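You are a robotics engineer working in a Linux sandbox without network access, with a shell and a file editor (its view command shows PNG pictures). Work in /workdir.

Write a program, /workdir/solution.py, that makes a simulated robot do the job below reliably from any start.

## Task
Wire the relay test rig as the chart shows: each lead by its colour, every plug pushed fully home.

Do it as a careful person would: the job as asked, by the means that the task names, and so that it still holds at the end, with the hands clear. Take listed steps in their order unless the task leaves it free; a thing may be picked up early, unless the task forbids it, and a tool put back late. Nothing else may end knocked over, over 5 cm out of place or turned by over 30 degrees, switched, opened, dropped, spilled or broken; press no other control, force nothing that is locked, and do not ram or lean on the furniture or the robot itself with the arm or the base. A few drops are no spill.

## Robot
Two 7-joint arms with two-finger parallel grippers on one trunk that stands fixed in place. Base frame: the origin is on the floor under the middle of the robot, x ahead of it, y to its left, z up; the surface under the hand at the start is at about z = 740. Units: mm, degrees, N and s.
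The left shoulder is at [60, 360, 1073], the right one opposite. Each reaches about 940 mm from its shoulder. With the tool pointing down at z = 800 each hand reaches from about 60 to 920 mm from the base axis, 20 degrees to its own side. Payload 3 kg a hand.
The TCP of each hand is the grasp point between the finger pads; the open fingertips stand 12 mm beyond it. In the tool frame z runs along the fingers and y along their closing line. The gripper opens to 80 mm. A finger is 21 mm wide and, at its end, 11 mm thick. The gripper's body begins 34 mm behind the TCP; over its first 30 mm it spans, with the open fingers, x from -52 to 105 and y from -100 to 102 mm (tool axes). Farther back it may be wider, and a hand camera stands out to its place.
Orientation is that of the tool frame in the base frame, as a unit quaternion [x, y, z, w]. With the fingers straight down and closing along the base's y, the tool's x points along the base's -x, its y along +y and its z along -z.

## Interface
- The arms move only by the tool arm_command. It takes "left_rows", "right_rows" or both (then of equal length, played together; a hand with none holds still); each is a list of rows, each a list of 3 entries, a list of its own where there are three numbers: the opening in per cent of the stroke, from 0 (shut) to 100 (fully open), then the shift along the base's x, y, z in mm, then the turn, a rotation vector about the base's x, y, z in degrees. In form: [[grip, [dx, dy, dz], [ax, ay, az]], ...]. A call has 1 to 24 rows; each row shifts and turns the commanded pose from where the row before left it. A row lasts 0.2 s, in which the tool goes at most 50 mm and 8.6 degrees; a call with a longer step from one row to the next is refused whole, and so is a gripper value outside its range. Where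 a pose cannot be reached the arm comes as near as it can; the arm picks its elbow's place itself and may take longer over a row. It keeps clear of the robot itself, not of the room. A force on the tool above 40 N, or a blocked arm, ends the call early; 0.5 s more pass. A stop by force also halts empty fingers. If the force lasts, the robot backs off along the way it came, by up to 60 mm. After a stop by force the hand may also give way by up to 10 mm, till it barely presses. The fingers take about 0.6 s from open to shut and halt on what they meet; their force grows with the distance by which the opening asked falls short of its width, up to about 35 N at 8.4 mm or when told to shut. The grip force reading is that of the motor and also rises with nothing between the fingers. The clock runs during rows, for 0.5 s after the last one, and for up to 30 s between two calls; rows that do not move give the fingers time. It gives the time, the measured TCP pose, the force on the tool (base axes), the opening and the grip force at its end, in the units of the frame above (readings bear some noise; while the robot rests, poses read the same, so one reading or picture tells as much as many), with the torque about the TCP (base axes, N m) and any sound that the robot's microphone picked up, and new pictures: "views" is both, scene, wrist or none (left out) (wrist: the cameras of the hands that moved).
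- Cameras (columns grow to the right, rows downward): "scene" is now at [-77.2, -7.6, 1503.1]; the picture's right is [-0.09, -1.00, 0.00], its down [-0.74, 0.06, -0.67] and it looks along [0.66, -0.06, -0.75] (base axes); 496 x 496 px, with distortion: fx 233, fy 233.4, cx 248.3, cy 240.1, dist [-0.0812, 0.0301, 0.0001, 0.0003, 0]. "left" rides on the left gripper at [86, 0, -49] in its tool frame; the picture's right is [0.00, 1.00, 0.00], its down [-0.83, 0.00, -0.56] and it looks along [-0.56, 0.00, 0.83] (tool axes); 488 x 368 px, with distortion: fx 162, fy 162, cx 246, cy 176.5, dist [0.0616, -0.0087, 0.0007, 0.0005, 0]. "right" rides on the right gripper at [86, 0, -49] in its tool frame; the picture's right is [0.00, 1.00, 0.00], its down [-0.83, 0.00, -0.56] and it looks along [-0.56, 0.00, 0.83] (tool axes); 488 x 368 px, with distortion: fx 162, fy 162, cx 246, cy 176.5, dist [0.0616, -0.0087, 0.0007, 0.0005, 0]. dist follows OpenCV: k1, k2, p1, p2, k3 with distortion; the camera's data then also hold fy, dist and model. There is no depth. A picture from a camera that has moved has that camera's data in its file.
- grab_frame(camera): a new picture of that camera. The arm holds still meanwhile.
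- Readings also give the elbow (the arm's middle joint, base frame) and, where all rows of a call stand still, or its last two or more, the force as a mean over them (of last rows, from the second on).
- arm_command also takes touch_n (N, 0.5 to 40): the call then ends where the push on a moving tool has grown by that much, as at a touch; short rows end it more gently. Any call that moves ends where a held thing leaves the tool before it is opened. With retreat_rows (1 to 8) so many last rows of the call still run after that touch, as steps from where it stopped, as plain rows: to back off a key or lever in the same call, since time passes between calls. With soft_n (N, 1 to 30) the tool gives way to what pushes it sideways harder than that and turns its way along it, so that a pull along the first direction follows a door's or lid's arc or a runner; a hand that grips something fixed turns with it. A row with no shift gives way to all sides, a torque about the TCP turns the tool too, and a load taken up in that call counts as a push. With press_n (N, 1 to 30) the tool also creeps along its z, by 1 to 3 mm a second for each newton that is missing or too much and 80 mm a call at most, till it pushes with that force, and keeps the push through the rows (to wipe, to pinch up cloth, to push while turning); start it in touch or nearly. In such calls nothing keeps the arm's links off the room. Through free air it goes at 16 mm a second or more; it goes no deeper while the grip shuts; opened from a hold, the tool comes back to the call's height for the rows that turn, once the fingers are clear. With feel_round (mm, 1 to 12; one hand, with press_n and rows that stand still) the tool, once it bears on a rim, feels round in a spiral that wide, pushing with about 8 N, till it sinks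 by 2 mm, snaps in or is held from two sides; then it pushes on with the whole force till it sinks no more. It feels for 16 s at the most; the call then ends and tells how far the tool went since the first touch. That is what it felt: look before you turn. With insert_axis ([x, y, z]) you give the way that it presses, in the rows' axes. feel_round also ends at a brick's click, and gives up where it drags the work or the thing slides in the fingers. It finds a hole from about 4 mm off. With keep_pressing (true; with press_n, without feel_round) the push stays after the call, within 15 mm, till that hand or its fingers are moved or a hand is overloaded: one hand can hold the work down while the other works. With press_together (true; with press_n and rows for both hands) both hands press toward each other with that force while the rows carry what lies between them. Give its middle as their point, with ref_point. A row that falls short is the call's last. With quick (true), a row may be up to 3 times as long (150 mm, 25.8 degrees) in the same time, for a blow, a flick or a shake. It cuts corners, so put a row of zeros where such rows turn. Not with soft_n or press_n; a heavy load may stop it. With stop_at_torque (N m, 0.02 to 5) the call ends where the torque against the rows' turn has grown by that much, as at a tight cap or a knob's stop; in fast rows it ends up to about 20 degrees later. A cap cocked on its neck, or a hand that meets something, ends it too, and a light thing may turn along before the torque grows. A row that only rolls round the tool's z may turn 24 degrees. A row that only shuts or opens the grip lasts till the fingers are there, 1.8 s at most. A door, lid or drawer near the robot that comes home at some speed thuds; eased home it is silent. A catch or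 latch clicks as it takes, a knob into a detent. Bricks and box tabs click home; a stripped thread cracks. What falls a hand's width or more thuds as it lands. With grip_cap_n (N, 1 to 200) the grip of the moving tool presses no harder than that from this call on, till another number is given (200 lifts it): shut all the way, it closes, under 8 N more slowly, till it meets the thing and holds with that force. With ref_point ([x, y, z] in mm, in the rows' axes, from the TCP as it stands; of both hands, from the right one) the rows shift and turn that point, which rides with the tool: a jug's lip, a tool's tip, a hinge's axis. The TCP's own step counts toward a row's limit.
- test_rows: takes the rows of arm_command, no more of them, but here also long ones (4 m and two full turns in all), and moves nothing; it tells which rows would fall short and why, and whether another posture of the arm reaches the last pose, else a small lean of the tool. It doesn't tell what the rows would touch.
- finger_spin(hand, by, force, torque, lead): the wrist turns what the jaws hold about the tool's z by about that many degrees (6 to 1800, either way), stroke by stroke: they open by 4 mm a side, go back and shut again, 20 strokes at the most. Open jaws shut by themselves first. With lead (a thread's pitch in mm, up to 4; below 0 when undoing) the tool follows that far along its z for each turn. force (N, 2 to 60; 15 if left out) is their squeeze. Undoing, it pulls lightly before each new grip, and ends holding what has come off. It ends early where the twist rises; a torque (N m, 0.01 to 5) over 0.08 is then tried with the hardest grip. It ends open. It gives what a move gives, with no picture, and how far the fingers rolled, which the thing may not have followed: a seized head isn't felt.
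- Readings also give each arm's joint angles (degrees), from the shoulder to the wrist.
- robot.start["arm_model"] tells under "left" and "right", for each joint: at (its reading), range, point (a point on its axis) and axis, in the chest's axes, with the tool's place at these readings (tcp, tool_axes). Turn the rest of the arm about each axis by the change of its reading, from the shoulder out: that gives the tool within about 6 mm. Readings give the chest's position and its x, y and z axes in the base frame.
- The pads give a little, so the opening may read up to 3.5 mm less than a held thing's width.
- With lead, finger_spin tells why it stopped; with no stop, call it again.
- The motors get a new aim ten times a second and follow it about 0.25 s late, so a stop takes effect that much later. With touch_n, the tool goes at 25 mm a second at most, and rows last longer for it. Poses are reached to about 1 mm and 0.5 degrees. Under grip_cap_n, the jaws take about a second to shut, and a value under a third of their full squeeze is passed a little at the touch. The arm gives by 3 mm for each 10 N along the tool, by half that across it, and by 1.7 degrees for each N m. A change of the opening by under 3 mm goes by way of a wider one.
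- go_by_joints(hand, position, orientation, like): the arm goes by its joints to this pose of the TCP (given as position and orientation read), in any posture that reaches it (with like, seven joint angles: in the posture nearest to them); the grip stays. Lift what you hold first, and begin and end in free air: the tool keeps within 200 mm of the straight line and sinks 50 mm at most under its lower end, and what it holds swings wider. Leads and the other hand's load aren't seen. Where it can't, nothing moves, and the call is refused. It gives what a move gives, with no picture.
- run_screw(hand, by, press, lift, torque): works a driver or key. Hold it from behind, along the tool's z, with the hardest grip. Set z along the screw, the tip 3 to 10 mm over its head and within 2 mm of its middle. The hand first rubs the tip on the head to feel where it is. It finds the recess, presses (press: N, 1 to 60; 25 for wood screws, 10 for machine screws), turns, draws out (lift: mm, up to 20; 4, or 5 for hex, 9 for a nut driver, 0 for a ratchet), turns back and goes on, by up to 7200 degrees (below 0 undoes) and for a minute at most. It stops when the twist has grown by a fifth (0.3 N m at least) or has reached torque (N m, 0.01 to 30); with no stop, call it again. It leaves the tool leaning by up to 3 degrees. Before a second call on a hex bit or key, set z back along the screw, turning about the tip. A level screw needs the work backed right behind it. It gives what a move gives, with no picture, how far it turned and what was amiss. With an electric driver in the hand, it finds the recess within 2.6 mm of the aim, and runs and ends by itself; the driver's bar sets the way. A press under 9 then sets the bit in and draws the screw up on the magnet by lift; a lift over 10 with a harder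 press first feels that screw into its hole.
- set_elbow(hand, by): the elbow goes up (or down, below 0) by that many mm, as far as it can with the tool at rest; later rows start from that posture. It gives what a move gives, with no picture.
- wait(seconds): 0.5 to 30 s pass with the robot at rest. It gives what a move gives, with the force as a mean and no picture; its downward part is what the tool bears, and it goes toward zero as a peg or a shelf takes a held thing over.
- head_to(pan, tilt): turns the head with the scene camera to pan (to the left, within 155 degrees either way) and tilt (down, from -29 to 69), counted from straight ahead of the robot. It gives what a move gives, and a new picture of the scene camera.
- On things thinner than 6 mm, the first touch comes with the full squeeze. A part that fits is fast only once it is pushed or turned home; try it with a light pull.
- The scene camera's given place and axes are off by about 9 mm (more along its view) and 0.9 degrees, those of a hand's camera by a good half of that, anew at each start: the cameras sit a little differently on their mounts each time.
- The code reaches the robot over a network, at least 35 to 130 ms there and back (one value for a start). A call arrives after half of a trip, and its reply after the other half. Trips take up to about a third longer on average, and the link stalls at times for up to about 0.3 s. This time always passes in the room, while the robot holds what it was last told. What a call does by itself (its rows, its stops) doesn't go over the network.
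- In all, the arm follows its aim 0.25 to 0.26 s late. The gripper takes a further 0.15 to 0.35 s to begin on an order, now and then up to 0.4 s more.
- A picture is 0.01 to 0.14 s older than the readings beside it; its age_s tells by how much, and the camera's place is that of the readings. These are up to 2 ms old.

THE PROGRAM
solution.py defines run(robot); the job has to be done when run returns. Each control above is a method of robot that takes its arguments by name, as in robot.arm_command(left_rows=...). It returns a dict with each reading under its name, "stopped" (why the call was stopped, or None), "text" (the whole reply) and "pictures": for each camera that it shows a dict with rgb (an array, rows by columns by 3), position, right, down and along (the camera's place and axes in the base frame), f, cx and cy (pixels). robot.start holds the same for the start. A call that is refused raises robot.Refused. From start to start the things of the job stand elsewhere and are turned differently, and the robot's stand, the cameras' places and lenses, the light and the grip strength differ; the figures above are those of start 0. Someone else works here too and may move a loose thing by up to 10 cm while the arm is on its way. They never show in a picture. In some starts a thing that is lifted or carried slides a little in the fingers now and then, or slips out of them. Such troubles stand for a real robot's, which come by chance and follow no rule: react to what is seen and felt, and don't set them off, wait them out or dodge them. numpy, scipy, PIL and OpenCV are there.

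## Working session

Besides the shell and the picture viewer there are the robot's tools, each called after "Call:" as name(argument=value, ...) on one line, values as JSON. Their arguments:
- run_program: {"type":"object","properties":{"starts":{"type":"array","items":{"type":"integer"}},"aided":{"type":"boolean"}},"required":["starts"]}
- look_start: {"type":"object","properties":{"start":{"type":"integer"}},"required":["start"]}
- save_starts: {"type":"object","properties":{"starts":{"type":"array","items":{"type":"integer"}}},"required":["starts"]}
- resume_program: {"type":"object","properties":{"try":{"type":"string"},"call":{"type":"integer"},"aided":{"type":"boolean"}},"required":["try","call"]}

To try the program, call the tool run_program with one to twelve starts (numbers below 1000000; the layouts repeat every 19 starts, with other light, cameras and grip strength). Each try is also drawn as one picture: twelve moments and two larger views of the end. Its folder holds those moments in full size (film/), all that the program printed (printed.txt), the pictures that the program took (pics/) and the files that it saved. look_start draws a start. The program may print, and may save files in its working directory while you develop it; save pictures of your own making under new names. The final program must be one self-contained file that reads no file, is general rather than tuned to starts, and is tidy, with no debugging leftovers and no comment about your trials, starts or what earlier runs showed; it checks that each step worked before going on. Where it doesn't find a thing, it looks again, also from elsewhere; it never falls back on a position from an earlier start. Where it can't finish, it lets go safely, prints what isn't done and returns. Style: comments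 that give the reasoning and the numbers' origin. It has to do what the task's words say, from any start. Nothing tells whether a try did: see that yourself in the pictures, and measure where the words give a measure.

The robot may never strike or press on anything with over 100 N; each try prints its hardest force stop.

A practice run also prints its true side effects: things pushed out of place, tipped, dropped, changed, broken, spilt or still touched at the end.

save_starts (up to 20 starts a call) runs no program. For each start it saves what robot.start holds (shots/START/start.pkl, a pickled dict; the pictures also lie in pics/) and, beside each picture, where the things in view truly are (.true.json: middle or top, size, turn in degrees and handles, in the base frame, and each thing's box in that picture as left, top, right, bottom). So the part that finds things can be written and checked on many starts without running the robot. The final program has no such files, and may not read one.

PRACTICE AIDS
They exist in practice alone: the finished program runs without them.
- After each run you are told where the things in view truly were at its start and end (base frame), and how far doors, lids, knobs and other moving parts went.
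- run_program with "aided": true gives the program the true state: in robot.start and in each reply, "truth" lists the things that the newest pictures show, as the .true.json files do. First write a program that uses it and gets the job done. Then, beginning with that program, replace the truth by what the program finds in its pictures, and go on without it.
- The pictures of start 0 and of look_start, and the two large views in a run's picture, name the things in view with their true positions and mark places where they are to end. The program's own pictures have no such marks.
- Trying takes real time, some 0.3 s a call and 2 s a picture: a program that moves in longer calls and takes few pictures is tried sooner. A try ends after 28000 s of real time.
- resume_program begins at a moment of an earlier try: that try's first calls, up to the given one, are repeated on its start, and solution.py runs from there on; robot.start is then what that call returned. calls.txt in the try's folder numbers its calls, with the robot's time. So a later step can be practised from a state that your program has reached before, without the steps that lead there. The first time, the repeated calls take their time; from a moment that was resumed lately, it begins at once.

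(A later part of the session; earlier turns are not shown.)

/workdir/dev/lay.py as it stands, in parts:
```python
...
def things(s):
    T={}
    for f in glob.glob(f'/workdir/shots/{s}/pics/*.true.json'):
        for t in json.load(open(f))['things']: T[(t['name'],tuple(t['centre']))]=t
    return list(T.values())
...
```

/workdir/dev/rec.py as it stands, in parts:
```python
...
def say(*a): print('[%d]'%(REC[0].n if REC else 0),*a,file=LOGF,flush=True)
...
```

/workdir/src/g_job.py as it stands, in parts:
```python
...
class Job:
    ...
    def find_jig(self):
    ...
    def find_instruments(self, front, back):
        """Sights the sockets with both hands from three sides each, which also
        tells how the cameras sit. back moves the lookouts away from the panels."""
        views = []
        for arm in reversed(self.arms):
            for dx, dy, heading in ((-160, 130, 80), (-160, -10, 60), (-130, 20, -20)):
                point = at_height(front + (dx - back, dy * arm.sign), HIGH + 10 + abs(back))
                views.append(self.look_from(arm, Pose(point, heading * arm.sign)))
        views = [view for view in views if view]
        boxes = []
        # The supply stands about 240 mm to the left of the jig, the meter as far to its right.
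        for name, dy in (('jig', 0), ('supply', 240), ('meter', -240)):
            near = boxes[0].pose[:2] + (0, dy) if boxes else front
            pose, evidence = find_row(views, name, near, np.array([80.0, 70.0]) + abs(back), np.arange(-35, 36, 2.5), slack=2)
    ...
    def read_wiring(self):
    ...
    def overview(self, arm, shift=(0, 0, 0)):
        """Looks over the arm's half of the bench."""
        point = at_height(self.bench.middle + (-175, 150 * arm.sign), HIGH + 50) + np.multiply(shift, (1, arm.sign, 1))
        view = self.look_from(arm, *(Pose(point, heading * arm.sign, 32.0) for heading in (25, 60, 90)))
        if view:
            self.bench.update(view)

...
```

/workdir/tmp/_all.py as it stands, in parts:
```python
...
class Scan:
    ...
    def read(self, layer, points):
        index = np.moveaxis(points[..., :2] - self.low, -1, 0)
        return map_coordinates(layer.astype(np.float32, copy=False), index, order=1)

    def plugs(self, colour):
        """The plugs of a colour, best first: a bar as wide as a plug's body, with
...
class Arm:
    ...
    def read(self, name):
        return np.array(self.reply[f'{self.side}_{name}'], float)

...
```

```bash
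cd /workdir && cat src/c_chart.py src/d_leads.py src/f_hand.py
```

```text
# ---------------------------------------------------------------------------
# The chart
# ---------------------------------------------------------------------------
def read_chart(view, jig):
    """{colour: its two (instrument, terminal number)}, or None if unreadable.

    The chart draws all twelve terminals in one row: a dot in the lead's colour
    where one goes, a ring where none does. A reading counts only if the twelve
    marks are evenly spread and show each colour exactly twice."""
    step = 1.5
    # Seen on an upright plane about where the chart stands, the row is straight.
    z, y = np.meshgrid(np.arange(1350, 850, -step), jig.pose[1] + np.arange(400, -400, -step), indexing='ij')
    rgb, seen = view.sample(np.stack([np.full_like(y, jig.pose[0] + 260), y, z], -1))
    paper = cv2.blur(cv2.dilate(cv2.blur(rgb, (5, 5)), np.ones((21, 21), np.uint8)), (21, 21))
    ratio = rgb / paper
    ink = cv2.GaussianBlur(np.clip(1 - ratio.min(-1), 0, 1) * seen, (0, 0), 3.0)
    shares = colour_shares(cv2.blur(ratio, (3, 3)))
    peaks = np.argwhere((ink >= cv2.dilate(ink, np.ones((5, 5), np.uint8))) & (ink > 0.15))
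    if len(peaks) < 12:
        return None
    table = np.array([shares[c][tuple(peaks.T)] for c in COLOURS])
    kind = np.where(table.max(0) > 0.6, table.argmax(0), len(COLOURS))
    strength = ink[tuple(peaks.T)]
    terminals = [(name, k) for name, spec in INSTRUMENTS.items() for k in range(len(spec[-1]))]
    # The gap between two instruments is a fifth wider than that inside one.
    slots = np.cumsum([1.2 if k == 0 else 1.0 for _, k in terminals])
    slots = (slots - slots[0]) / (slots[-1] - slots[0])
    span = peaks[None] - peaks[:, None]
    wide = (span[..., 1] * step > 240) & (span[..., 1] * step < 480) & (np.abs(span[..., 0]) < 0.15 * span[..., 1])
    first, last = np.nonzero(wide)
    miss, nearest = cKDTree(peaks).query(peaks[first, None] + slots[:, None] * span[first, last, None])
    counts = (kind[nearest][..., None] == np.arange(len(COLOURS))).sum(1)
    valid = (miss.max(1) < 0.033 * span[first, last, 1]) & (counts == 2).all(1)
    if not valid.any():
        return None
    row = kind[nearest[np.where(valid, strength[nearest].sum(1) - 0.03 * miss.sum(1), -np.inf).argmax()]]
    return {colour: [terminals[n] for n in np.flatnonzero(row == c)] for c, colour in enumerate(COLOURS)}

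# ---------------------------------------------------------------------------
# The leads on the table
# ---------------------------------------------------------------------------
class Plug(namedtuple('Plug', 'colour middle heading fit')):
    """middle is that of the body, heading the way the pin points."""

    def at(self, ahead):
        return self.middle + np.asarray(ahead)[..., None] * along(self.heading)


def patch(ahead, aside):
    return np.stack(np.meshgrid(ahead, aside, indexing='ij'), -1).reshape(-1, 2).astype(float)


def placed(shape, point, heading):
    """Points (ahead, to the left) put down at a point and heading; both may be arrays."""
    heading = np.asarray(heading, float)
    return (np.asarray(point)[..., None, :2] + shape[:, :1] * along(heading)[..., None, :2]
            + shape[:, 1:] * along(heading + 90)[..., None, :2])


class Scan:
    """A picture laid flat on a level plane, 1 mm a pixel, split by lead colour."""

    def __init__(self, view, boxes, low, high, z=TABLE + PLUG_RADIUS):
        self.low, self.z, self.eye = np.floor(low[:2]), z, view.pose()[0]
        x, y = np.meshgrid(*(np.arange(a, b) for a, b in zip(self.low, high)), indexing='ij')
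        points = np.stack([x, y, np.full_like(x, z)], -1)
        rgb, seen = view.sample(points)
        seen &= np.linalg.norm(points - self.eye, axis=-1) < 1.9 * (self.eye[2] - z)    # within 58 degrees of straight down
        for box in boxes:
            seen[seen] = ~box.hides(self.eye, points[seen], 3.0)
        seen = seen.astype(np.uint8)
        for box in boxes:
            for socket in box.sockets()[list(box.filled)]:     # plugs in sockets hide the table, too
                outline = placed(patch((0, -BODY - BOOT - 4), (-11, 11)), socket, box.heading) - self.eye[:2]
                outline = self.eye[:2] + outline * (self.eye[2] - z) / (self.eye[2] - SOCKET_Z) - self.low
                cv2.fillConvexPoly(seen, cv2.convexHull(outline[:, ::-1].round().astype(np.int32)), 0)
        self.seen = seen = seen > 0
        bright = rgb[seen & (rgb.sum(-1) >= np.median(rgb[seen].sum(-1)))] if seen.any() else np.ones((1, 3))
        ratio = rgb / np.median(bright, 0)
        # The bare table's brightness: what is left when dark things under 31 mm wide are closed over.
        level = np.where(seen, cv2.blur(ratio.min(-1), (3, 3)), 0).astype(np.float32)
        bare = cv2.morphologyEx(level, cv2.MORPH_CLOSE, cv2.getStructuringElement(cv2.MORPH_ELLIPSE, (31, 31)))
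        shares = colour_shares(ratio / np.maximum(bare, 0.3)[..., None])
        self.shares = {colour: (share * seen).astype(np.float32) for colour, share in shares.items()}
        self.shares['black'] *= bare > 0.4
        self.any = np.clip(sum(self.shares.values()), 0, 1)

    def read(self, layer, points):
        index = np.moveaxis(points[..., :2] - self.low, -1, 0)
        return map_coordinates(layer.astype(np.float32, copy=False), index, order=1)

    def plugs(self, colour):
        """The plugs of a colour, best first: a bar as wide as a plug's body, with
        its colour at neither side nor in front, and the lead going on behind."""
        own = self.shares[colour]
        covered = np.maximum(own, 0.6 * self.any)     # another lead may lie across it
        thick = cv2.blur(own, (9, 9))
        seeds = np.argwhere(thick[::2, ::2] > 0.7) * 2 + self.low
        seeds = seeds[np.argsort(-self.read(cv2.blur(own, (21, 21)), seeds))[:2500]]
        body, tail = patch(np.arange(-15, 16, 5), (-4, 0, 4)), patch((-22, -26, -30), (-1.5, 1.5))
        flanks = patch(np.arange(-15, 16, 7.5), (-10, 10))
        front, waist = patch((22, 26), (-5, -3.5, 3.5, 5)), patch((-24, -28), (-6, 6))
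        lead = patch((23, 29, 35, 40), (-1, 1))
        headings = np.arange(-180, 180, 10.0)

        def mean(layer, shape):
            return self.read(layer, placed(shape, seeds[:, None], headings)).mean(-1)

        if not len(seeds):
            return []
        fill = 0.5 * (mean(own, body) + mean(covered, body))
        shape = fill - 0.6 * mean(own, flanks) - 0.35 * mean(own, front) - 0.2 * mean(own, waist)
        score = shape + 0.25 * (mean(covered, tail) - mean(own, lead))
        score[(fill < 0.7) | (shape < 0.55)] = 0
        found = []
        while score.max() > 0.75:
            n, k = np.unravel_index(score.argmax(), score.shape)
            plug = self._refine(Plug(colour, at_height(seeds[n], self.z), headings[k], score[n, k]))
            score[(np.linalg.norm(seeds - seeds[n], axis=1) < 22) | (np.linalg.norm(seeds - plug.at(-25.0)[:2], axis=1) < 22)] = 0
            if self.shows(plug):
                found.append(plug)
        return found

    def shows(self, plug):
        return self.read(self.seen, placed(patch((-22, 0, 24), (-6, 6)), plug.middle, plug.heading)).min() > 0.9

    def _refine(self, plug):
        """Centres the plug on its body's outline and sets it by the shoulder."""
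        own = self.shares[plug.colour]
        ahead, aside = np.arange(-13, 14, 2.0), np.arange(-10, 10.1, 0.5)
        for _ in range(3):
            cut = self.read(own, placed(patch(ahead, aside), plug.middle, plug.heading)).reshape(len(ahead), -1)
            width = cut.sum(1) + 1e-6
            whole = np.exp(-((width - np.percentile(width, 65)) / 3) ** 2) + 0.02
            slope, offset = np.polyfit(ahead, cut @ aside / width, 1, w=whole)
            plug = plug._replace(middle=plug.middle + offset * along(plug.heading + 90),
                                 heading=plug.heading + np.degrees(np.arctan(slope)))
            ends = np.arange(8, 26, 0.5)
            cut = self.read(own, placed(patch(ends, (-4, 4)), plug.middle, plug.heading)).reshape(len(ends), -1)
            shoulder = ends[0] + 0.5 * np.clip(cut.mean(1) / 0.9, 0, 1).sum()
            # Seen at a slant, the body's height draws its outline out.
            sight = plug.at(BODY / 2) - self.eye
            shoulder -= 0.8 * PLUG_RADIUS * abs(sight @ along(plug.heading) / sight[2])
            plug = plug._replace(middle=plug.at(float(np.clip(shoulder - BODY / 2, -2, 2))))
        return plug._replace(heading=wrap(plug.heading))


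class Bench:
    """The newest view of every spot in front of the instruments, and the loose plugs there."""

    def __init__(self, boxes):
        self.boxes = boxes
        self.middle = np.mean([box.pose[:2] for box in boxes], 0)
        self.low, size = np.floor(self.middle - (400, 680)), (520, 1360)
        self.high = self.low + size
        self.shares = {colour: np.full(size, 0.03, np.float32) for colour in COLOURS}     # unseen isn't quite free
        self.plugs = {colour: [] for colour in COLOURS}

    def loose(self, colour):
        """How many plugs of this lead are not in a socket."""
        return 2 - sum(list(box.filled.values()).count(colour) for box in self.boxes)

    def update(self, view, radius=450.0):
        """Takes in a picture; returns the plugs that it shows."""
        eye = view.pose()[0][:2]
        low, high = np.maximum(np.floor(eye - radius), self.low), np.minimum(np.floor(eye + radius), self.high)
        if (high - low).min() < 40:
            return []
        scan = Scan(view, self.boxes, low, high)
        window = tuple(slice(int(a), int(b)) for a, b in zip(low - self.low, high - self.low))
        shown = []
        for colour in COLOURS:
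            self.shares[colour][window][scan.seen] = scan.shares[colour][scan.seen]
            new = scan.plugs(colour) if self.loose(colour) else []
            old = [p for p in self.plugs[colour]
                   if not scan.shows(p) and all(np.linalg.norm(p.middle - q.middle) > 30 for q in new)]
            # A plug fits by 1 or more; two strands of a lead side by side come to 0.9 at most.
            self.plugs[colour] = sorted(new + old, key=lambda p: p.fit < 0.92)[:self.loose(colour)]
            shown += [p for p in self.plugs[colour] if any(p is q for q in new)]
        return shown

    def others(self, colour, points):
        """How much the leads of other colours cover the points."""
        layer = np.minimum(sum(share for c, share in self.shares.items() if c != colour), 1)
        return map_coordinates(layer, np.moveaxis(points[..., :2] - self.low, -1, 0), order=1, cval=0.1)


def plug_profile(view, colour, origin, heading, ahead):
    """A plug's colour sampled on a level plane through origin, along a line
    and 5 mm to each side: an array of len(ahead) by 21."""
    wide = np.arange(-40, 40.1, 0.5)
    points = placed(patch(ahead, wide), origin, heading)
    rgb, seen = view.sample(np.c_[points, np.full(len(points), origin[2])])
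    pale = rgb[seen & (rgb.sum(-1) >= np.percentile(rgb[seen].sum(-1), 70))] if seen.any() else np.ones((1, 3))
    share = colour_shares(rgb / np.median(pale, 0))[colour].reshape(len(ahead), -1)
    return share[:, np.abs(wide) <= 10]

# ---------------------------------------------------------------------------
# Room for the hand
# ---------------------------------------------------------------------------
def hand_parts(opening):
    """The hand as boxes in the tool frame: x from, to, half width, z from, to."""
    return np.array([(-11, 11, opening / 2 + 12, -12, 12),      # fingertips
                     (-13, 13, opening / 2 + 35, -34, -12),     # shanks
                     (-32, 32, 104, -130, -34),                 # palm
                     (-52, 0, 18, -90, -45),                    # plug on the palm's back
                     (0, 86, 18, -80, -34), (0, 97, 18, -80, -46), (0, 106, 18, -80, -59),   # camera
                     (-70, 70, 70, -320, -130)], float)         # wrist


def obstacles(boxes):
    """Points on the instruments' fronts and sides and on the plugs in them. A
    plug counts as reaching down to the table, as the hand comes from above."""
    points = []
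    for box in boxes:
        half = box.width / 2
        outline = np.concatenate([patch([0], np.linspace(-half, half, int(half / 3))),
                                  patch(np.arange(6, box.depth, 12), (-half, half))])
        walls = [(placed(outline, box.pose, box.heading), box.height)]
        for k, socket in enumerate(box.sockets()):
            if k in box.filled:
                outline = patch(-np.linspace(6, BODY + BOOT + 6, 7), (-7, 7))
                walls.append((placed(outline, socket, box.heading), SOCKET_Z - TABLE + 7))
        for xy, height in walls:
            points += [np.c_[xy, np.full(len(xy), TABLE + z)] for z in np.arange(height, 5, -12.0)]
    return np.concatenate(points)


def clearance(points, pose, opening):
    """Least distance (mm, below 0 inside) from the hand at a pose to the points."""
    local = (points - pose.point) @ tool_axes(pose.heading, pose.lean)
    local = local[(np.abs(local[:, :2]) < 140).all(1) & (local[:, 2] < 45) & (local[:, 2] > -350)]
    if not len(local):
        return 30.0
    x, y, z = local.T[:, :, None]
    x0, x1, half, z0, z1 = hand_parts(opening).T
    out = np.stack([np.maximum(x0 - x, x - x1), np.abs(y) - half, np.maximum(z0 - z, z - z1)])
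    return min((np.sqrt((np.maximum(out, 0) ** 2).sum(0)) + np.minimum(out.max(0), 0)).min(), 30.0)
```

```bash
cd /workdir && cat src/e_arm.py dev/build.sh dev/rec.py dev/ctx.py dev/pic.py dev/e11.py dev/lay.py; ls dev runs shots
```

```text
# ---------------------------------------------------------------------------
# The arms
# ---------------------------------------------------------------------------
LEAN = 44.0             # the palm just clears the table, the camera the lids (38 to 50 works)
HIGH = TABLE + 150.0    # with the TCP here the whole hand passes over the instruments
Pose = namedtuple('Pose', 'point heading lean', defaults=(LEAN,))
# Joint angles with the elbow swung outward by about 55 degrees. With it straight
# up, joint 5 reaches its end when the fingers point at the panels.
ELBOW_OUT = [-85.0, 57.0, 90.0, 143.0, -105.0, 80.0, -60.0]


def lifted(pose, z):
    return pose._replace(point=at_height(pose.point, z))


class Arm:
    """One arm. It keeps the commanded pose itself, since rows count from that
    and the measured one lags it by a millimetre or two."""

    def __init__(self, robot, side):
        self.robot, self.side = robot, side
        self.sign = 1 if side == 'left' else -1
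        self.mount = np.zeros(6)
        self.reply, self.heard = robot.start, ''
        self.opening = self.read('grip_width')
        self.aim = Pose(None, 180.0 * self.sign, 0.0)
        self.resync()
        self.home = Pose(np.array([540.0, 560.0 * self.sign, TABLE + 340]), 60.0 * self.sign)

    def read(self, name):
        return np.array(self.reply[f'{self.side}_{name}'], float)

    def resync(self):
        """After a stop, the commanded pose is where the tool is."""
        self.axes = Rotation.from_quat(self.read('orientation')).as_matrix()
        x, y, z = self.axes.T
        heading = np.degrees(np.arctan2(y[0], -y[1]))
        self.aim = Pose(self.read('position'), self.aim.heading + wrap(heading - self.aim.heading),
                        np.degrees(np.arctan2(x[2], -z[2])))

    def _rows(self, poses, mm, degrees):
        rows, last, point, axes = [], self.aim, self.aim.point, self.axes
        for pose in poses:
            turn = np.hypot(pose.heading - last.heading, pose.lean - last.lean)
            count = int(np.ceil(max(np.linalg.norm(pose.point - last.point) / mm, turn / degrees, 1)))
            for t in np.arange(1, count + 1) / count:
                p, heading, lean = (a + t * (b - a) for a, b in zip(last, pose))
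                new = tool_axes(heading, lean)
                twist = Rotation.from_matrix(new @ axes.T).as_rotvec(degrees=True)
                parts = int(np.ceil(max(np.linalg.norm(twist), 1) / (1.07 * degrees)))
                rows += [self._row((p - point) / parts, twist / parts)] * parts
                point, axes = p, new
            last = pose
        return rows

    def _row(self, shift=np.zeros(3), twist=np.zeros(3)):
        return [float(np.clip(self.opening / 0.8, 0, 100)), shift.tolist(), twist.tolist()]

    def _command(self, rows, **options):
        """Runs rows; False if they were cut short."""
        self.reply = self.robot.arm_command(**{self.side + '_rows': rows}, **options)
        self.heard += self.reply.get('heard', '')
        whole = not self.reply['stopped'] and 'out of reach' not in self.reply['text']
        if not whole:
            self.resync()
        return whole

    def test(self, *poses):
        """What test_rows says against this way; empty if it is in reach."""
        rows = self._rows(poses, 1000.0, 90.0)
        text = self.robot.test_rows(**{self.side + '_rows': rows})['text']
        return '' if 'every row' in text else text

    def move(self, *poses, mm=45.0, rest=0, **options):
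        """Goes through the poses, then stands for rest rows. False if cut short."""
        rows = self._rows(poses, mm, 8.0) + [self._row()] * rest
        for n in range(0, len(rows), 24):
            if not self._command(rows[n:n + 24], **options):
                return False
        if poses:
            self.aim = poses[-1]
            self.axes = tool_axes(self.aim.heading, self.aim.lean)
        return True

    def settle(self, pose):
        """Takes out what the joints' friction leaves of the way to a pose."""
        for _ in range(3):
            miss = pose.point - self.read('position')
            if np.abs(miss).max() < 0.7 or not self.move(self.aim._replace(point=self.aim.point + miss), rest=1):
                break

    def press(self, way, force, rest, **options):
        """Pushes along a way with a force, for so many rows."""
        self.move(rest=rest, press_n=force, insert_axis=way.tolist(), **options)
        self.resync()

    def set_grip(self, opening):
        self.opening = opening
        return self.move(rest=2)

    def strain(self, points, headings):
        """0 well within reach of the leaning hand, rising toward the limits,
        infinite beyond them. It is only for choosing: test_rows has the last word."""
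        t = np.radians(LEAN)
        wrist = points - 230 * (along(headings) * np.sin(t) - UP * np.cos(t)) - (60, 360 * self.sign, 1073)
        stretch = (np.linalg.norm(wrist, axis=-1) - 745) / 55           # the arm is straight at 810
        turn = self.sign * wrap(headings - np.degrees(np.arctan2(wrist[..., 1], wrist[..., 0])))
        folded = np.clip((320 - np.linalg.norm(wrist[..., :2], axis=-1)) / 80, 0, None) * (np.abs(turn) < 55)
        twisted = np.clip((-45 - turn) / 30, 0, 1) + np.clip((turn - 150) / 30, 0, 1)     # joint 7 nears its end
        return np.where(stretch > 1, np.inf, np.maximum(stretch, 0) + folded + twisted)

    def look(self):
        """A picture from the hand, which must be at rest."""
        self.move(rest=1, views='wrist')
        return View(self.reply, self.side, self.mount)

    def jump(self, pose):
        """Goes by the joints, into the posture with the elbow out."""
        axes = tool_axes(pose.heading, pose.lean)
        try:
            self.reply = self.robot.go_by_joints(
                hand=self.side, position=pose.point.tolist(),
                orientation=Rotation.from_matrix(axes).as_quat().tolist(), like=ELBOW_OUT)
        except self.robot.Refused:
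            return False
        self.aim, self.axes = pose, axes
        if self.reply['stopped']:
            self.resync()
        return not self.reply['stopped']

    def follow(self, *poses, **options):
        """Moves only if the whole way is in reach."""
        return not self.test(*poses) and self.move(*poses, **options)

    def travel(self, pose, rest=1):
        """Takes the empty hand over the instruments to a pose; False if there is no way.

        Long rows let the elbow drift inward, so long ways go by the joints. On
        those the tool may sink by 50 mm and swing, hence the extra height."""
        start, end = lifted(self.aim, max(self.aim.point[2], HIGH)), lifted(pose, max(pose.point[2], HIGH))
        near = np.linalg.norm(pose.point - self.aim.point) < 260 and self.read('joint angles')[1] > 35
        if near and self.follow(start, end, pose, rest=rest):
            return True
        if 'no clear posture' in self.test(pose):
            return False
        if self.aim.point[2] < HIGH + 70 and not self.follow(lifted(self.aim, HIGH + 80)):
            self.move(start)
        # Close to the shoulder the arm can only get there with the fingers turned outward.
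        for outward in (0, 35, 70):
            above = lifted(pose, max(pose.point[2], HIGH + 80))._replace(heading=pose.heading + outward * self.sign)
            if self.jump(above) and (np.allclose(above.point, pose.point) and not outward
                                     or self.follow(end, pose, rest=rest)):
                return True
        return self.follow(lifted(self.aim, max(self.aim.point[2], HIGH)), end, pose, rest=rest)

    def park(self):
        """Out to its own side, clear of the other arm and of the head's view."""
        if np.linalg.norm(self.aim.point - self.home.point) > 10:
            if abs(self.aim.heading) > 130:
                self.follow(lifted(self.aim, max(self.aim.point[2], HIGH)), self.home._replace(heading=100.0 * self.sign))
            if not self.travel(self.home) or self.read('joint angles')[1] < 35:
                self.jump(self.home)
#!/bin/bash
cd /workdir
if [ "$1" = final ]; then cat src/*.py | grep -v '^ *say(' > solution.py; else cat src/*.py dev/rec.py $1 > solution.py; fi
python3 -m py_compile solution.py && wc -l solution.py

import pickle,time,traceback
class Rec:
    def __init__(s,r): s.r=r; s.log=[]; s.start=r.start; s.Refused=r.Refused; s.n=0
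    def __getattr__(s,n):
        f=getattr(s.r,n)
        def g(**k):
            s.n+=1
            try: rep=f(**k)
            except s.Refused as e:
                say('    refused',n,np.round(k.get('position',0)),str(e)[:100]); raise
            if n!='test_rows':
                rep['call']=(s.n,n,k); s.log.append(rep)
                st=rep['stopped'] or ''
                if (st and 'as much as was asked' not in st and 'it sank' not in st) or 'out of reach' in rep['text']: say('    !',n,st[:110],[l[:160] for l in rep['text'].split('\n') if 'reach' in l])
                if rep.get('heard','snap')!='snap': say('    heard',rep['heard'])
            elif 'every row' not in rep['text']: say('    ?',rep['text'][28:150])
            return rep
        return g
LOGF=open('q.txt','w'); REC=[]
def say(*a): print('[%d]'%(REC[0].n if REC else 0),*a,file=LOGF,flush=True)
def TRUTH(arm,colour):
    p=arm.read('position'); T=[t for t in arm.reply.get('truth',[]) if t['name']==colour+' banana plug']
    if not T: return ''
    t=min(T,key=lambda t:np.linalg.norm(t['centre']-p)); d=t['centre']-p; h=arm.aim.heading
    return 'true',t['centre'],np.array([d@along(h)+8,d@along(h+90),d[2]]),t.get('tilt')
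np.set_printoptions(precision=1,suppress=True,linewidth=200,legacy='1.25')
_run=run
def run(robot):
    r=Rec(robot); REC.append(r)
    try: _run(r)
    except Exception: say(traceback.format_exc()); print('CRASH')
    pickle.dump(r.log,open('log.pkl','wb'))
# offline context of a run: boxes and mounts from q.txt, views by my call number
from off import *
from pic import load
import re
g=loadsrc(); g['say']=print; g['TRUTH']=lambda *a:''; globals().update({k:v for k,v in g.items() if k!='run'})
np.set_printoptions(precision=2,suppress=True,linewidth=200,legacy='1.25')
def context(run):
    log=load(run); q=open(glob.glob(f'/workdir/runs/{run}*/q.txt')[0]).read()
    l=[l for l in q.split('\n') if ' survey ' in l][-1]; A=[np.array(eval(a)) for a in re.findall(r'array\((\[.*?\])\)',l)]
    boxes=[Instrument(n,p) for n,p in zip(('jig','supply','meter'),A)]; M={'left':A[3],'right':A[4],'scene':np.zeros(6)}
    def view(n):
        r=[r for r in log if r['call'][0]>=n and r.get('pictures')][0]; c=list(r['pictures'])[0]; v=View(r,c,M[c]); v.reply=r; return v
    return log,boxes,view
C={'green':(0,200,0),'black':(255,255,255),'red':(255,0,0),'yellow':(255,220,0),'blue':(60,90,255)}
def paint(sc,plugs=()):
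    im=sum(sc.shares[c][...,None]*np.array(C[c]) for c in COLOURS)+(~sc.seen)[...,None]*50.
    im=np.ascontiguousarray(np.clip(im,0,255).astype(np.uint8))
    for p in plugs:
        q=(placed(np.array([[-17,-9],[-17,9],[17,9],[35,0],[17,-9.]]),p.middle,p.heading)-sc.low)[:,::-1]
        cv2.polylines(im,[(q*8).round().astype(np.int32)],True,(255,0,255),1,cv2.LINE_AA,3)
    return im[::-1,::-1]
# pic.py run scale cols [crop] n1 n2 ... : pictures at (or first after) my call numbers
import sys,pickle,glob,numpy as np,cv2
from off import save
def load(run): return pickle.load(open(glob.glob(f'/workdir/runs/{run}*/log.pkl')[0],'rb'))
if __name__=='__main__':
    log=load(sys.argv[1]); sc=float(sys.argv[2]); cols=int(sys.argv[3]); a=sys.argv[4:]; crop=a[0]=='crop'; a=a[crop:]; ims=[]
    for n in a:
        r=[r for r in log if r['call'][0]>=int(n) and r.get('pictures')][0]
        for c,p in r['pictures'].items():
            im=np.array(p['rgb']); im=im[140:340,150:340] if crop else im; im=np.ascontiguousarray(im)
            cv2.putText(im,'%d %s'%(r['call'][0],c[0]),(3,12),0,0.45,(255,0,0),1); ims.append(im)
    save('a.png',ims,cols,sc)

def _run(robot):
    job=Job(robot); front=job.find_jig(); job.find_instruments(front,0)
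    named={b.name:b for b in job.boxes}
    job.wiring={c:[Socket(named[n],k) for n,k in e] for c,e in {'green': [('supply', 0), ('jig', 0)], 'black': [('supply', 1), ('jig', 2)], 'red': [('supply', 2), ('jig', 1)], 'yellow': [('jig', 4), ('meter', 2)], 'blue': [('jig', 5), ('meter', 1)]}.items()}
    walls=obstacles(job.boxes); arm=job.arms[0]
    G=[g for c in ('green','red','blue') for p in job.bench.plugs[c] if p.heading>0 and (g:=job.grip(p,arm,0,walls))]
    grip=job.approach(min(G,key=lambda g:g.cost)); socket=grip.socket; colour=grip.plug.colour
    way=job.route(grip.pose,socket_pose(socket,STAND_OFF,CARRY_Z)); height=job.take(grip); arm.move(*way,mm=32,rest=1); drop=height-746.5
    rng=np.random.default_rng(int(abs(robot.start['left_position'][0])*10))
    T=[(s,e) for s in ('soft','servo','wiggle','regrip') for e in ((0,0),(5,0),(0,2.5),(-4,-1.5))]
    order=rng.permutation(len(T))
    order=sorted(order,key=lambda i:T[i][0]=='regrip')
    for i in order:
        strat,(ep,eh)=T[i]
        v=arm.look(); held=held_shoulder(v,colour,drop); job.resight(v,socket); tr=TRUTH(arm,colour)
        say('TRIAL',strat,ep,eh,held,tr)
        if not held: break
        n=along(socket.box.heading); S=socket.box.sockets()[socket.number]; reach=held[0]+PIN
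        dz=-tr[2][2] if tr else drop; tilt=np.radians(90-tr[3]) if tr else 0
        tipl=tool_axes(0,44).T@np.array([reach,0,-dz+26*np.sin(tilt)])
        def pose(d): return Pose(S+d*n-tool_axes(socket.box.heading+eh,44+ep)@tipl,socket.box.heading+eh,44.+ep)
        def depth(): return (arm.read('position')-pose(0).point)@n
        def F(): f=arm.read('mean force') if 'left_mean force' in arm.reply else arm.read('force'); return np.array([f@n,f@along(socket.box.heading+90),f[2]])
        def st(l): say('   ',l,'%.1f'%depth(),F(),arm.read('torque')*10,arm.heard,'t%.0f'%arm.reply['time'],(arm.reply['stopped'] or '')[30:70],np.array([arm.aim.heading-socket.box.heading,arm.aim.lean]))
        arm.heard=''; arm.move(pose(-22),pose(-5),mm=18,rest=1); arm.settle(pose(-5))
        arm.move(arm.aim._replace(point=arm.aim.point+10*n),mm=1.5,touch_n=3.0); arm.press(n,10.,5,feel_round=5.); st('felt')
        if depth()>4:
          if strat=='soft':
            for k in range(3):
                if 'snap' in arm.heard: break
                try: arm.press(n,11.,10,soft_n=1.0)
                except robot.Refused: break
                st('soft')
          elif strat=='servo':
            arm.move(rest=2)
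            for k in range(10):
                if 'snap' in arm.heard: break
                f=F(); d=n*np.clip((11+f[0])*0.25,-1,2)+0.15*(f[1]*along(socket.box.heading+90)+f[2]*UP)
                arm.move(arm.aim._replace(point=arm.aim.point+d),rest=3); st('servo')
          elif strat=='wiggle':
            for amp in (2.,3.5,5.):
                if 'snap' in arm.heard: break
                a=np.linspace(0,2*np.pi,11); pts=np.r_[[np.zeros(3)],amp*(np.cos(a)[:,None]*along(socket.box.heading+90)+0.5*np.sin(a)[:,None]*UP),[np.zeros(3)]*2]
                arm._command([arm._row(twist=t) for t in np.diff(pts,axis=0)],press_n=10.,insert_axis=n.tolist(),ref_point=(S+4*n-arm.read('position')).tolist()); arm.resync(); st('wiggle')
          else:
            for k in range(2):
                if 'snap' in arm.heard: break
                arm.set_grip(18.); arm.set_grip(0.); st('regripped'); arm.press(n,11.,10); st('pressed')
        snap='snap' in arm.heard; say('RESULT',strat,ep,eh,snap,'%.1f'%depth())
        fs=[]
        for k in range(5):
            arm.move(arm.aim._replace(point=arm.aim.point-2*n),rest=2); fs.append((round(depth(),1),round(F()[0],1)))
            if not snap: break
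        say('    out',fs,arm.heard)
        arm.move(arm.aim._replace(point=arm.aim.point-30*n),mm=6); arm.move(socket_pose(socket,STAND_OFF,CARRY_Z),mm=25,rest=1)
    job.set_down(arm,22.)
import json,sys,numpy as np,cv2,glob
COL={'red':(0,0,255),'blue':(255,0,0),'green':(0,160,0),'yellow':(0,200,230),'black':(0,0,0)}
def things(s):
    T={}
    for f in glob.glob(f'/workdir/shots/{s}/pics/*.true.json'):
        for t in json.load(open(f))['things']: T[(t['name'],tuple(t['centre']))]=t
    return list(T.values())
def draw(s,sc=0.45):
    T=things(s); jig=[t for t in T if 'jig' in t['name']]
    im=np.full((int(620*sc),int(1100*sc),3),255,np.uint8)
    bx=[t for t in T if t['name'] in('bench supply',) or 'meter' in t['name'] or 'jig' in t['name']]
    x0=np.mean([t['centre'][0] for t in bx])+150
    P=lambda p:(int((550-p[1])*sc),int((x0-p[0])*sc))
    for t in bx:
        a=np.radians(t['yaw']);u=np.array([np.cos(a),np.sin(a)]);v=np.array([-u[1],u[0]]);c=np.array(t['centre'][:2])
        w,d=t['size'][0]/2,t['size'][1]/2
        cv2.polylines(im,[np.array([P(c+i*w*u+j*d*v) for i,j in((1,1),(1,-1),(-1,-1),(-1,1))])],True,(90,90,90),1)
    for t in T:
        c=t['name'].split()[0]
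        if 'plug' in t['name']:
            L=[l for l in T if l['name']==c+' test lead']
            p=np.array(t['centre'][:2])
            if L:
                C=np.array(L[0]['corners'])[:,:2]; e=C[np.linalg.norm(C-p,axis=1).argmin()]; a=(p-e)/np.linalg.norm(p-e)
                cv2.line(im,P(p-26*a),P(p+8*a),COL[c],5);cv2.line(im,P(p),P(p+26*a),(120,120,120),1)
        if 'lead' in t['name']:
            C=np.array(t['corners'])[:,:2]; C=C[np.argsort(C[:,1])]
            cv2.polylines(im,[np.array([P(C[0]),P(t['centre']),P(C[-1])])],False,COL[c],1)
    cv2.putText(im,f'{s} x0={x0-150:.0f}',(5,14),0,0.45,(0,0,0),1); cv2.rectangle(im,(0,0),im.shape[1::-1],(0,0,0))
    return im
if __name__=='__main__':
    ims=[draw(s) for s in range(19)]; ims.append(ims[0]*0)
    cv2.imwrite('/workdir/tmp/a.png',np.vstack([np.hstack(ims[i:i+4]) for i in range(0,20,4)]))
dev:
build.sh
cam.py
ctx.py
e1.py
e10.py
e11.py
e2.py
e3.py
e4.py
e5.py
e6.py
e7.py
e8.py
e9.py
explib.py
k2.py
k3.py
kin.py
lay.py
mont.py
off.py
pic.py
rec.py
t1.py
t2.py
t3.py
t4.py
t5.py

runs:
002_start1
003_start0
004_start0
005_start0
006_start0
007_start0
007_start1
007_start13
007_start14
007_start15
007_start17
007_start18
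007_start4
007_start7
007_start9
008_start0
009_start0
010_start16
011_start9
012_start10
012_start13
012_start14
012_start15
012_start18
012_start8
013_start6
014_start0
015_start0
016_start0
016_start11
016_start16
016_start6

shots:
0
1
10
11
12
13
14
15
16
17
18
2
3
4
5
6
7
8
9
```

```bash
cd /workdir/dev && python3 lay.py && cp ../tmp/a.png ../tmp/lay.png && python3 -c "
from lay import *
for s in range(19):
    T=things(s)
    print(s,[(t['name'][:12],np.round(t['centre'][:2]).tolist(),t['yaw']) for t in T if 'plug' not in t['name'] and 'lead' not in t['name']])
"; cat off.py
```

```text
0 [('bench supply', [673.0, 270.0], -92.0)]
1 [('milliohm met', [734.0, -259.0], -92.0)]
2 [('milliohm met', [774.0, -203.0], -86.0)]
3 [('milliohm met', [825.0, -259.0], -91.0)]
4 [('milliohm met', [665.0, -200.0], -85.0)]
5 [('milliohm met', [671.0, -230.0], -99.0)]
6 [('milliohm met', [719.0, -284.0], -95.0)]
7 [('bench supply', [688.0, 115.0], -80.0)]
8 [('bench supply', [630.0, 115.0], -93.0)]
9 [('bench supply', [614.0, 204.0], -87.0)]
10 [('milliohm met', [665.0, -166.0], -96.0)]
11 [('milliohm met', [639.0, -260.0], -97.0)]
12 [('bench supply', [668.0, 265.0], -85.0)]
13 [('bench supply', [810.0, 212.0], -85.0)]
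14 [('milliohm met', [890.0, -221.0], -90.0)]
15 [('milliohm met', [684.0, -226.0], -104.0)]
16 [('milliohm met', [625.0, -266.0], -95.0)]
17 [('bench supply', [654.0, 100.0], -90.0)]
18 [('bench supply', [673.0, 256.0], -93.0)]
import sys,pickle,glob,time
import numpy as np, cv2
def loadsrc(*names):
    g={}
    src=''.join(open(f).read()+'\n' for f in sorted(glob.glob('/workdir/src/*.py')) if not names or f.split('/')[-1][0] in names)
    open('/workdir/tmp/_all.py','w').write(src)
    exec(compile(src,'/workdir/tmp/_all.py','exec'),g); return g
def views(g,run):
    log=pickle.load(open(f'/workdir/runs/{run}/log.pkl','rb')); M={c:np.zeros(6) for c in('left','right','scene')}
    return [g['View'](r,c,M[c]) for r in log for c in r.get('pictures',{})],M,log
def save(name,ims,cols,sc=1):
    ims=[np.clip(i,0,255).astype(np.uint8) for i in ims]; ims=[np.dstack([i]*3) if i.ndim==2 else i for i in ims]
    h=max(i.shape[0] for i in ims);w=max(i.shape[1] for i in ims)
    ims=[np.pad(i,((0,h-i.shape[0]+2),(0,w-i.shape[1]+2),(0,0))) for i in ims]; ims+=[ims[0]*0]*(-len(ims)%cols)
    M=np.vstack([np.hstack(ims[i:i+cols]) for i in range(0,len(ims),cols)])
    if sc!=1: M=cv2.resize(M,None,fx=sc,fy=sc,interpolation=cv2.INTER_CUBIC if sc>1 else cv2.INTER_AREA)
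    cv2.imwrite('/workdir/tmp/'+name,M[:,:,::-1])
```

View /workdir/tmp/lay.png

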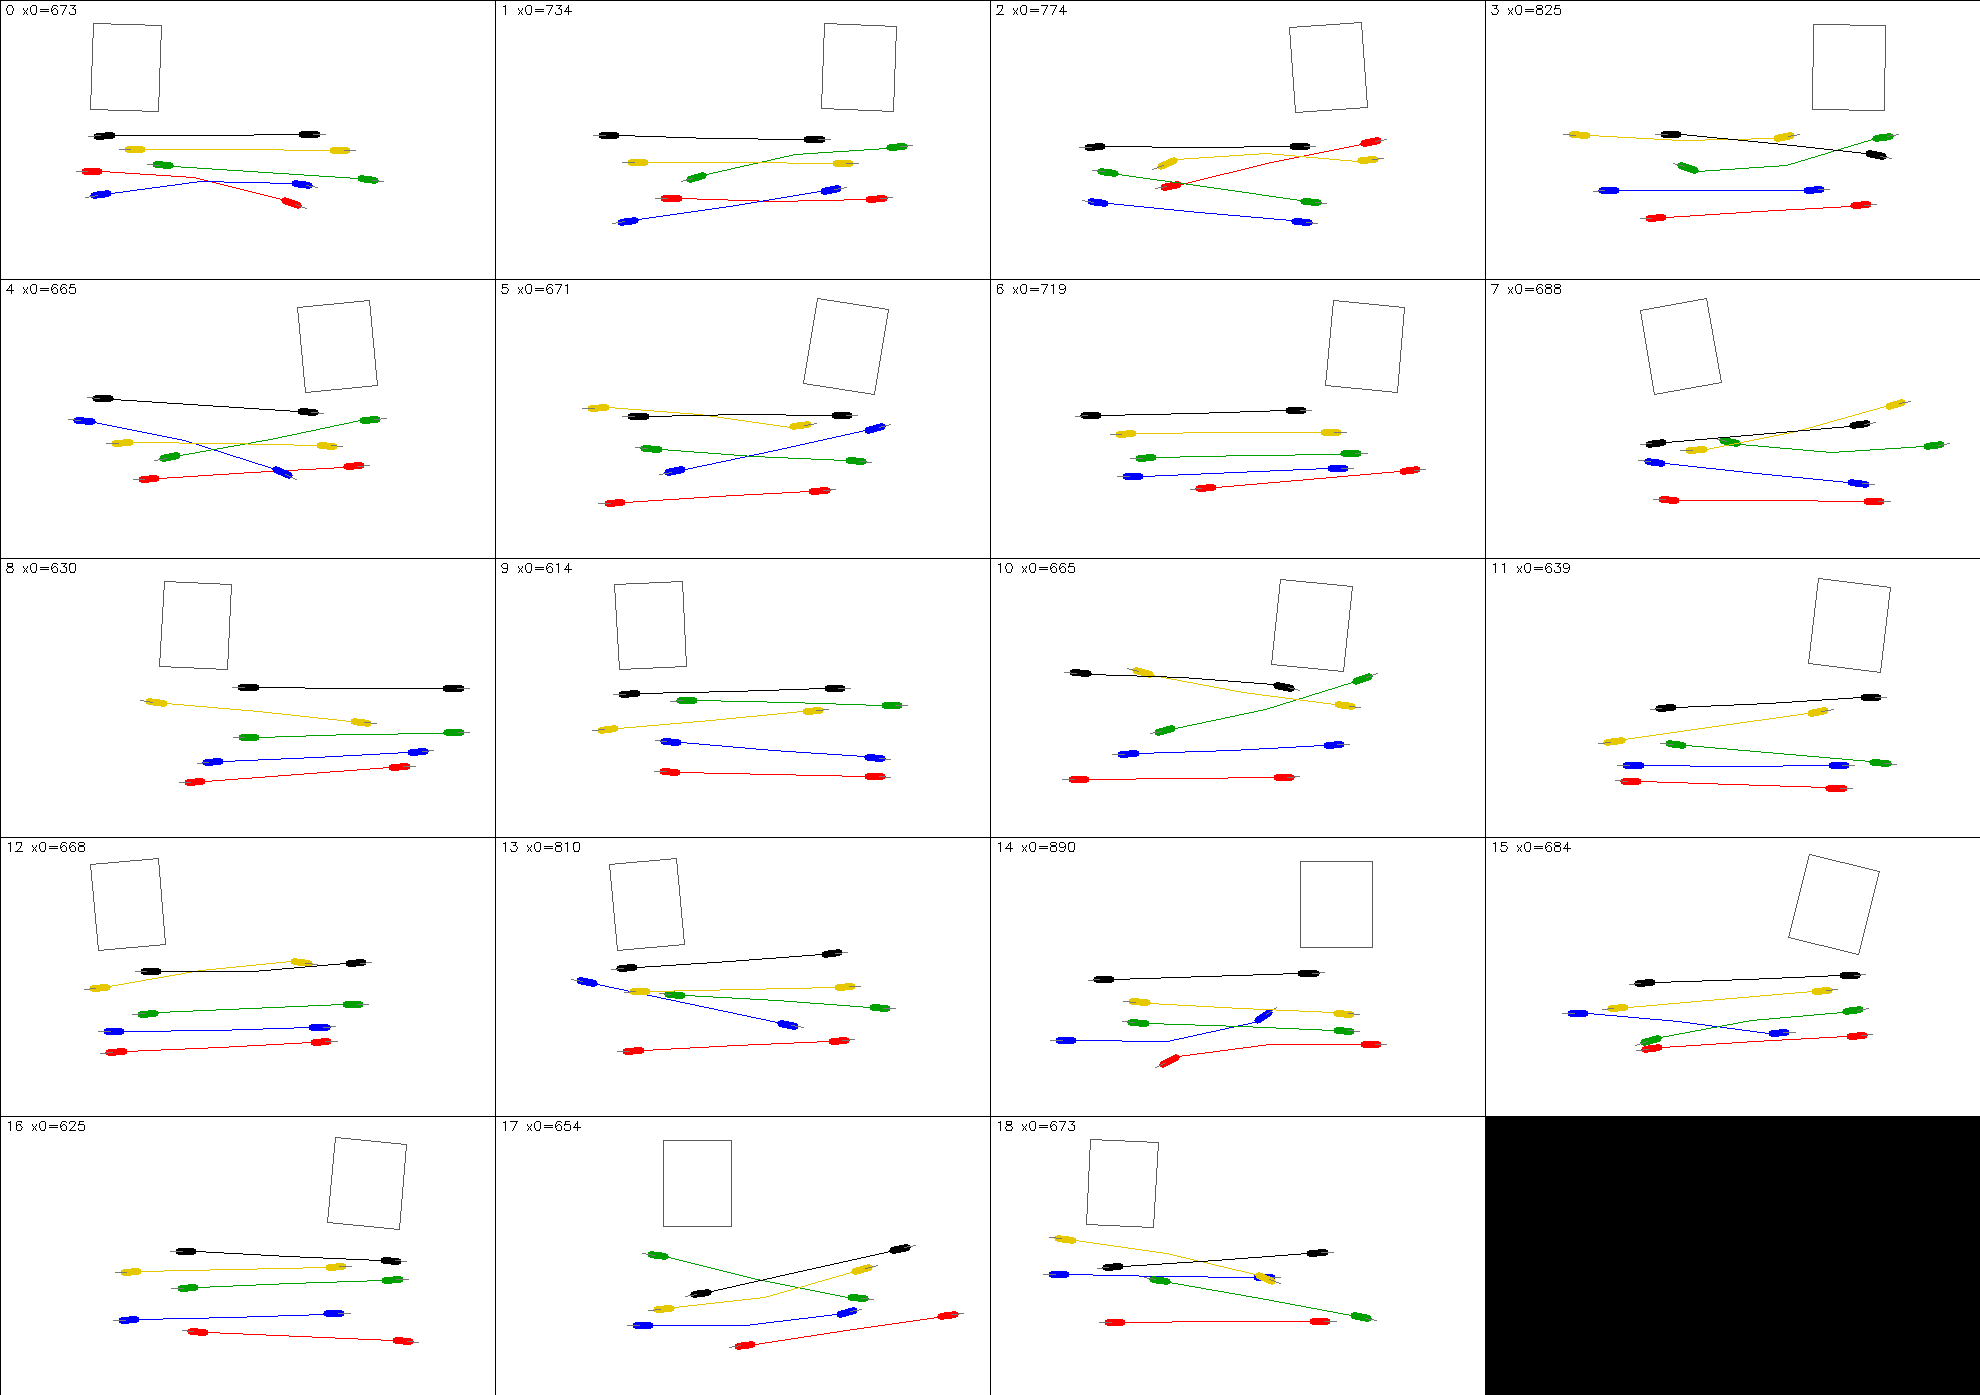

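```bash
cd /workdir && python3 - <<'E'
import re
p='src/g_job.py'; s=open(p).read()
s=s.replace("((-160, 130, 80), (-160, -10, 60), (-130, 20, -20))","((-130, 260, 75), (-160, 130, 80), (-160, -10, 60), (-130, 20, -20))")
open(p,'w').write(s)
E
cat > dev/e12.py <<'E'

def _run(robot):
    job=Job(robot); front=job.find_jig(); say('front',front)
    ok=job.find_instruments(front,0); say('OK',ok)
    if ok:
        job.overview(job.arms[0]); job.read_wiring(); job.overview(job.arms[1])
        say({c:[(p.middle,round(p.heading),round(p.fit,2)) for p in P] for c,P in job.bench.plugs.items()})
    say('time',job.arms[1].reply['time'])
E
dev/build.sh dev/e12.py
```

```text
1159 solution.py
```

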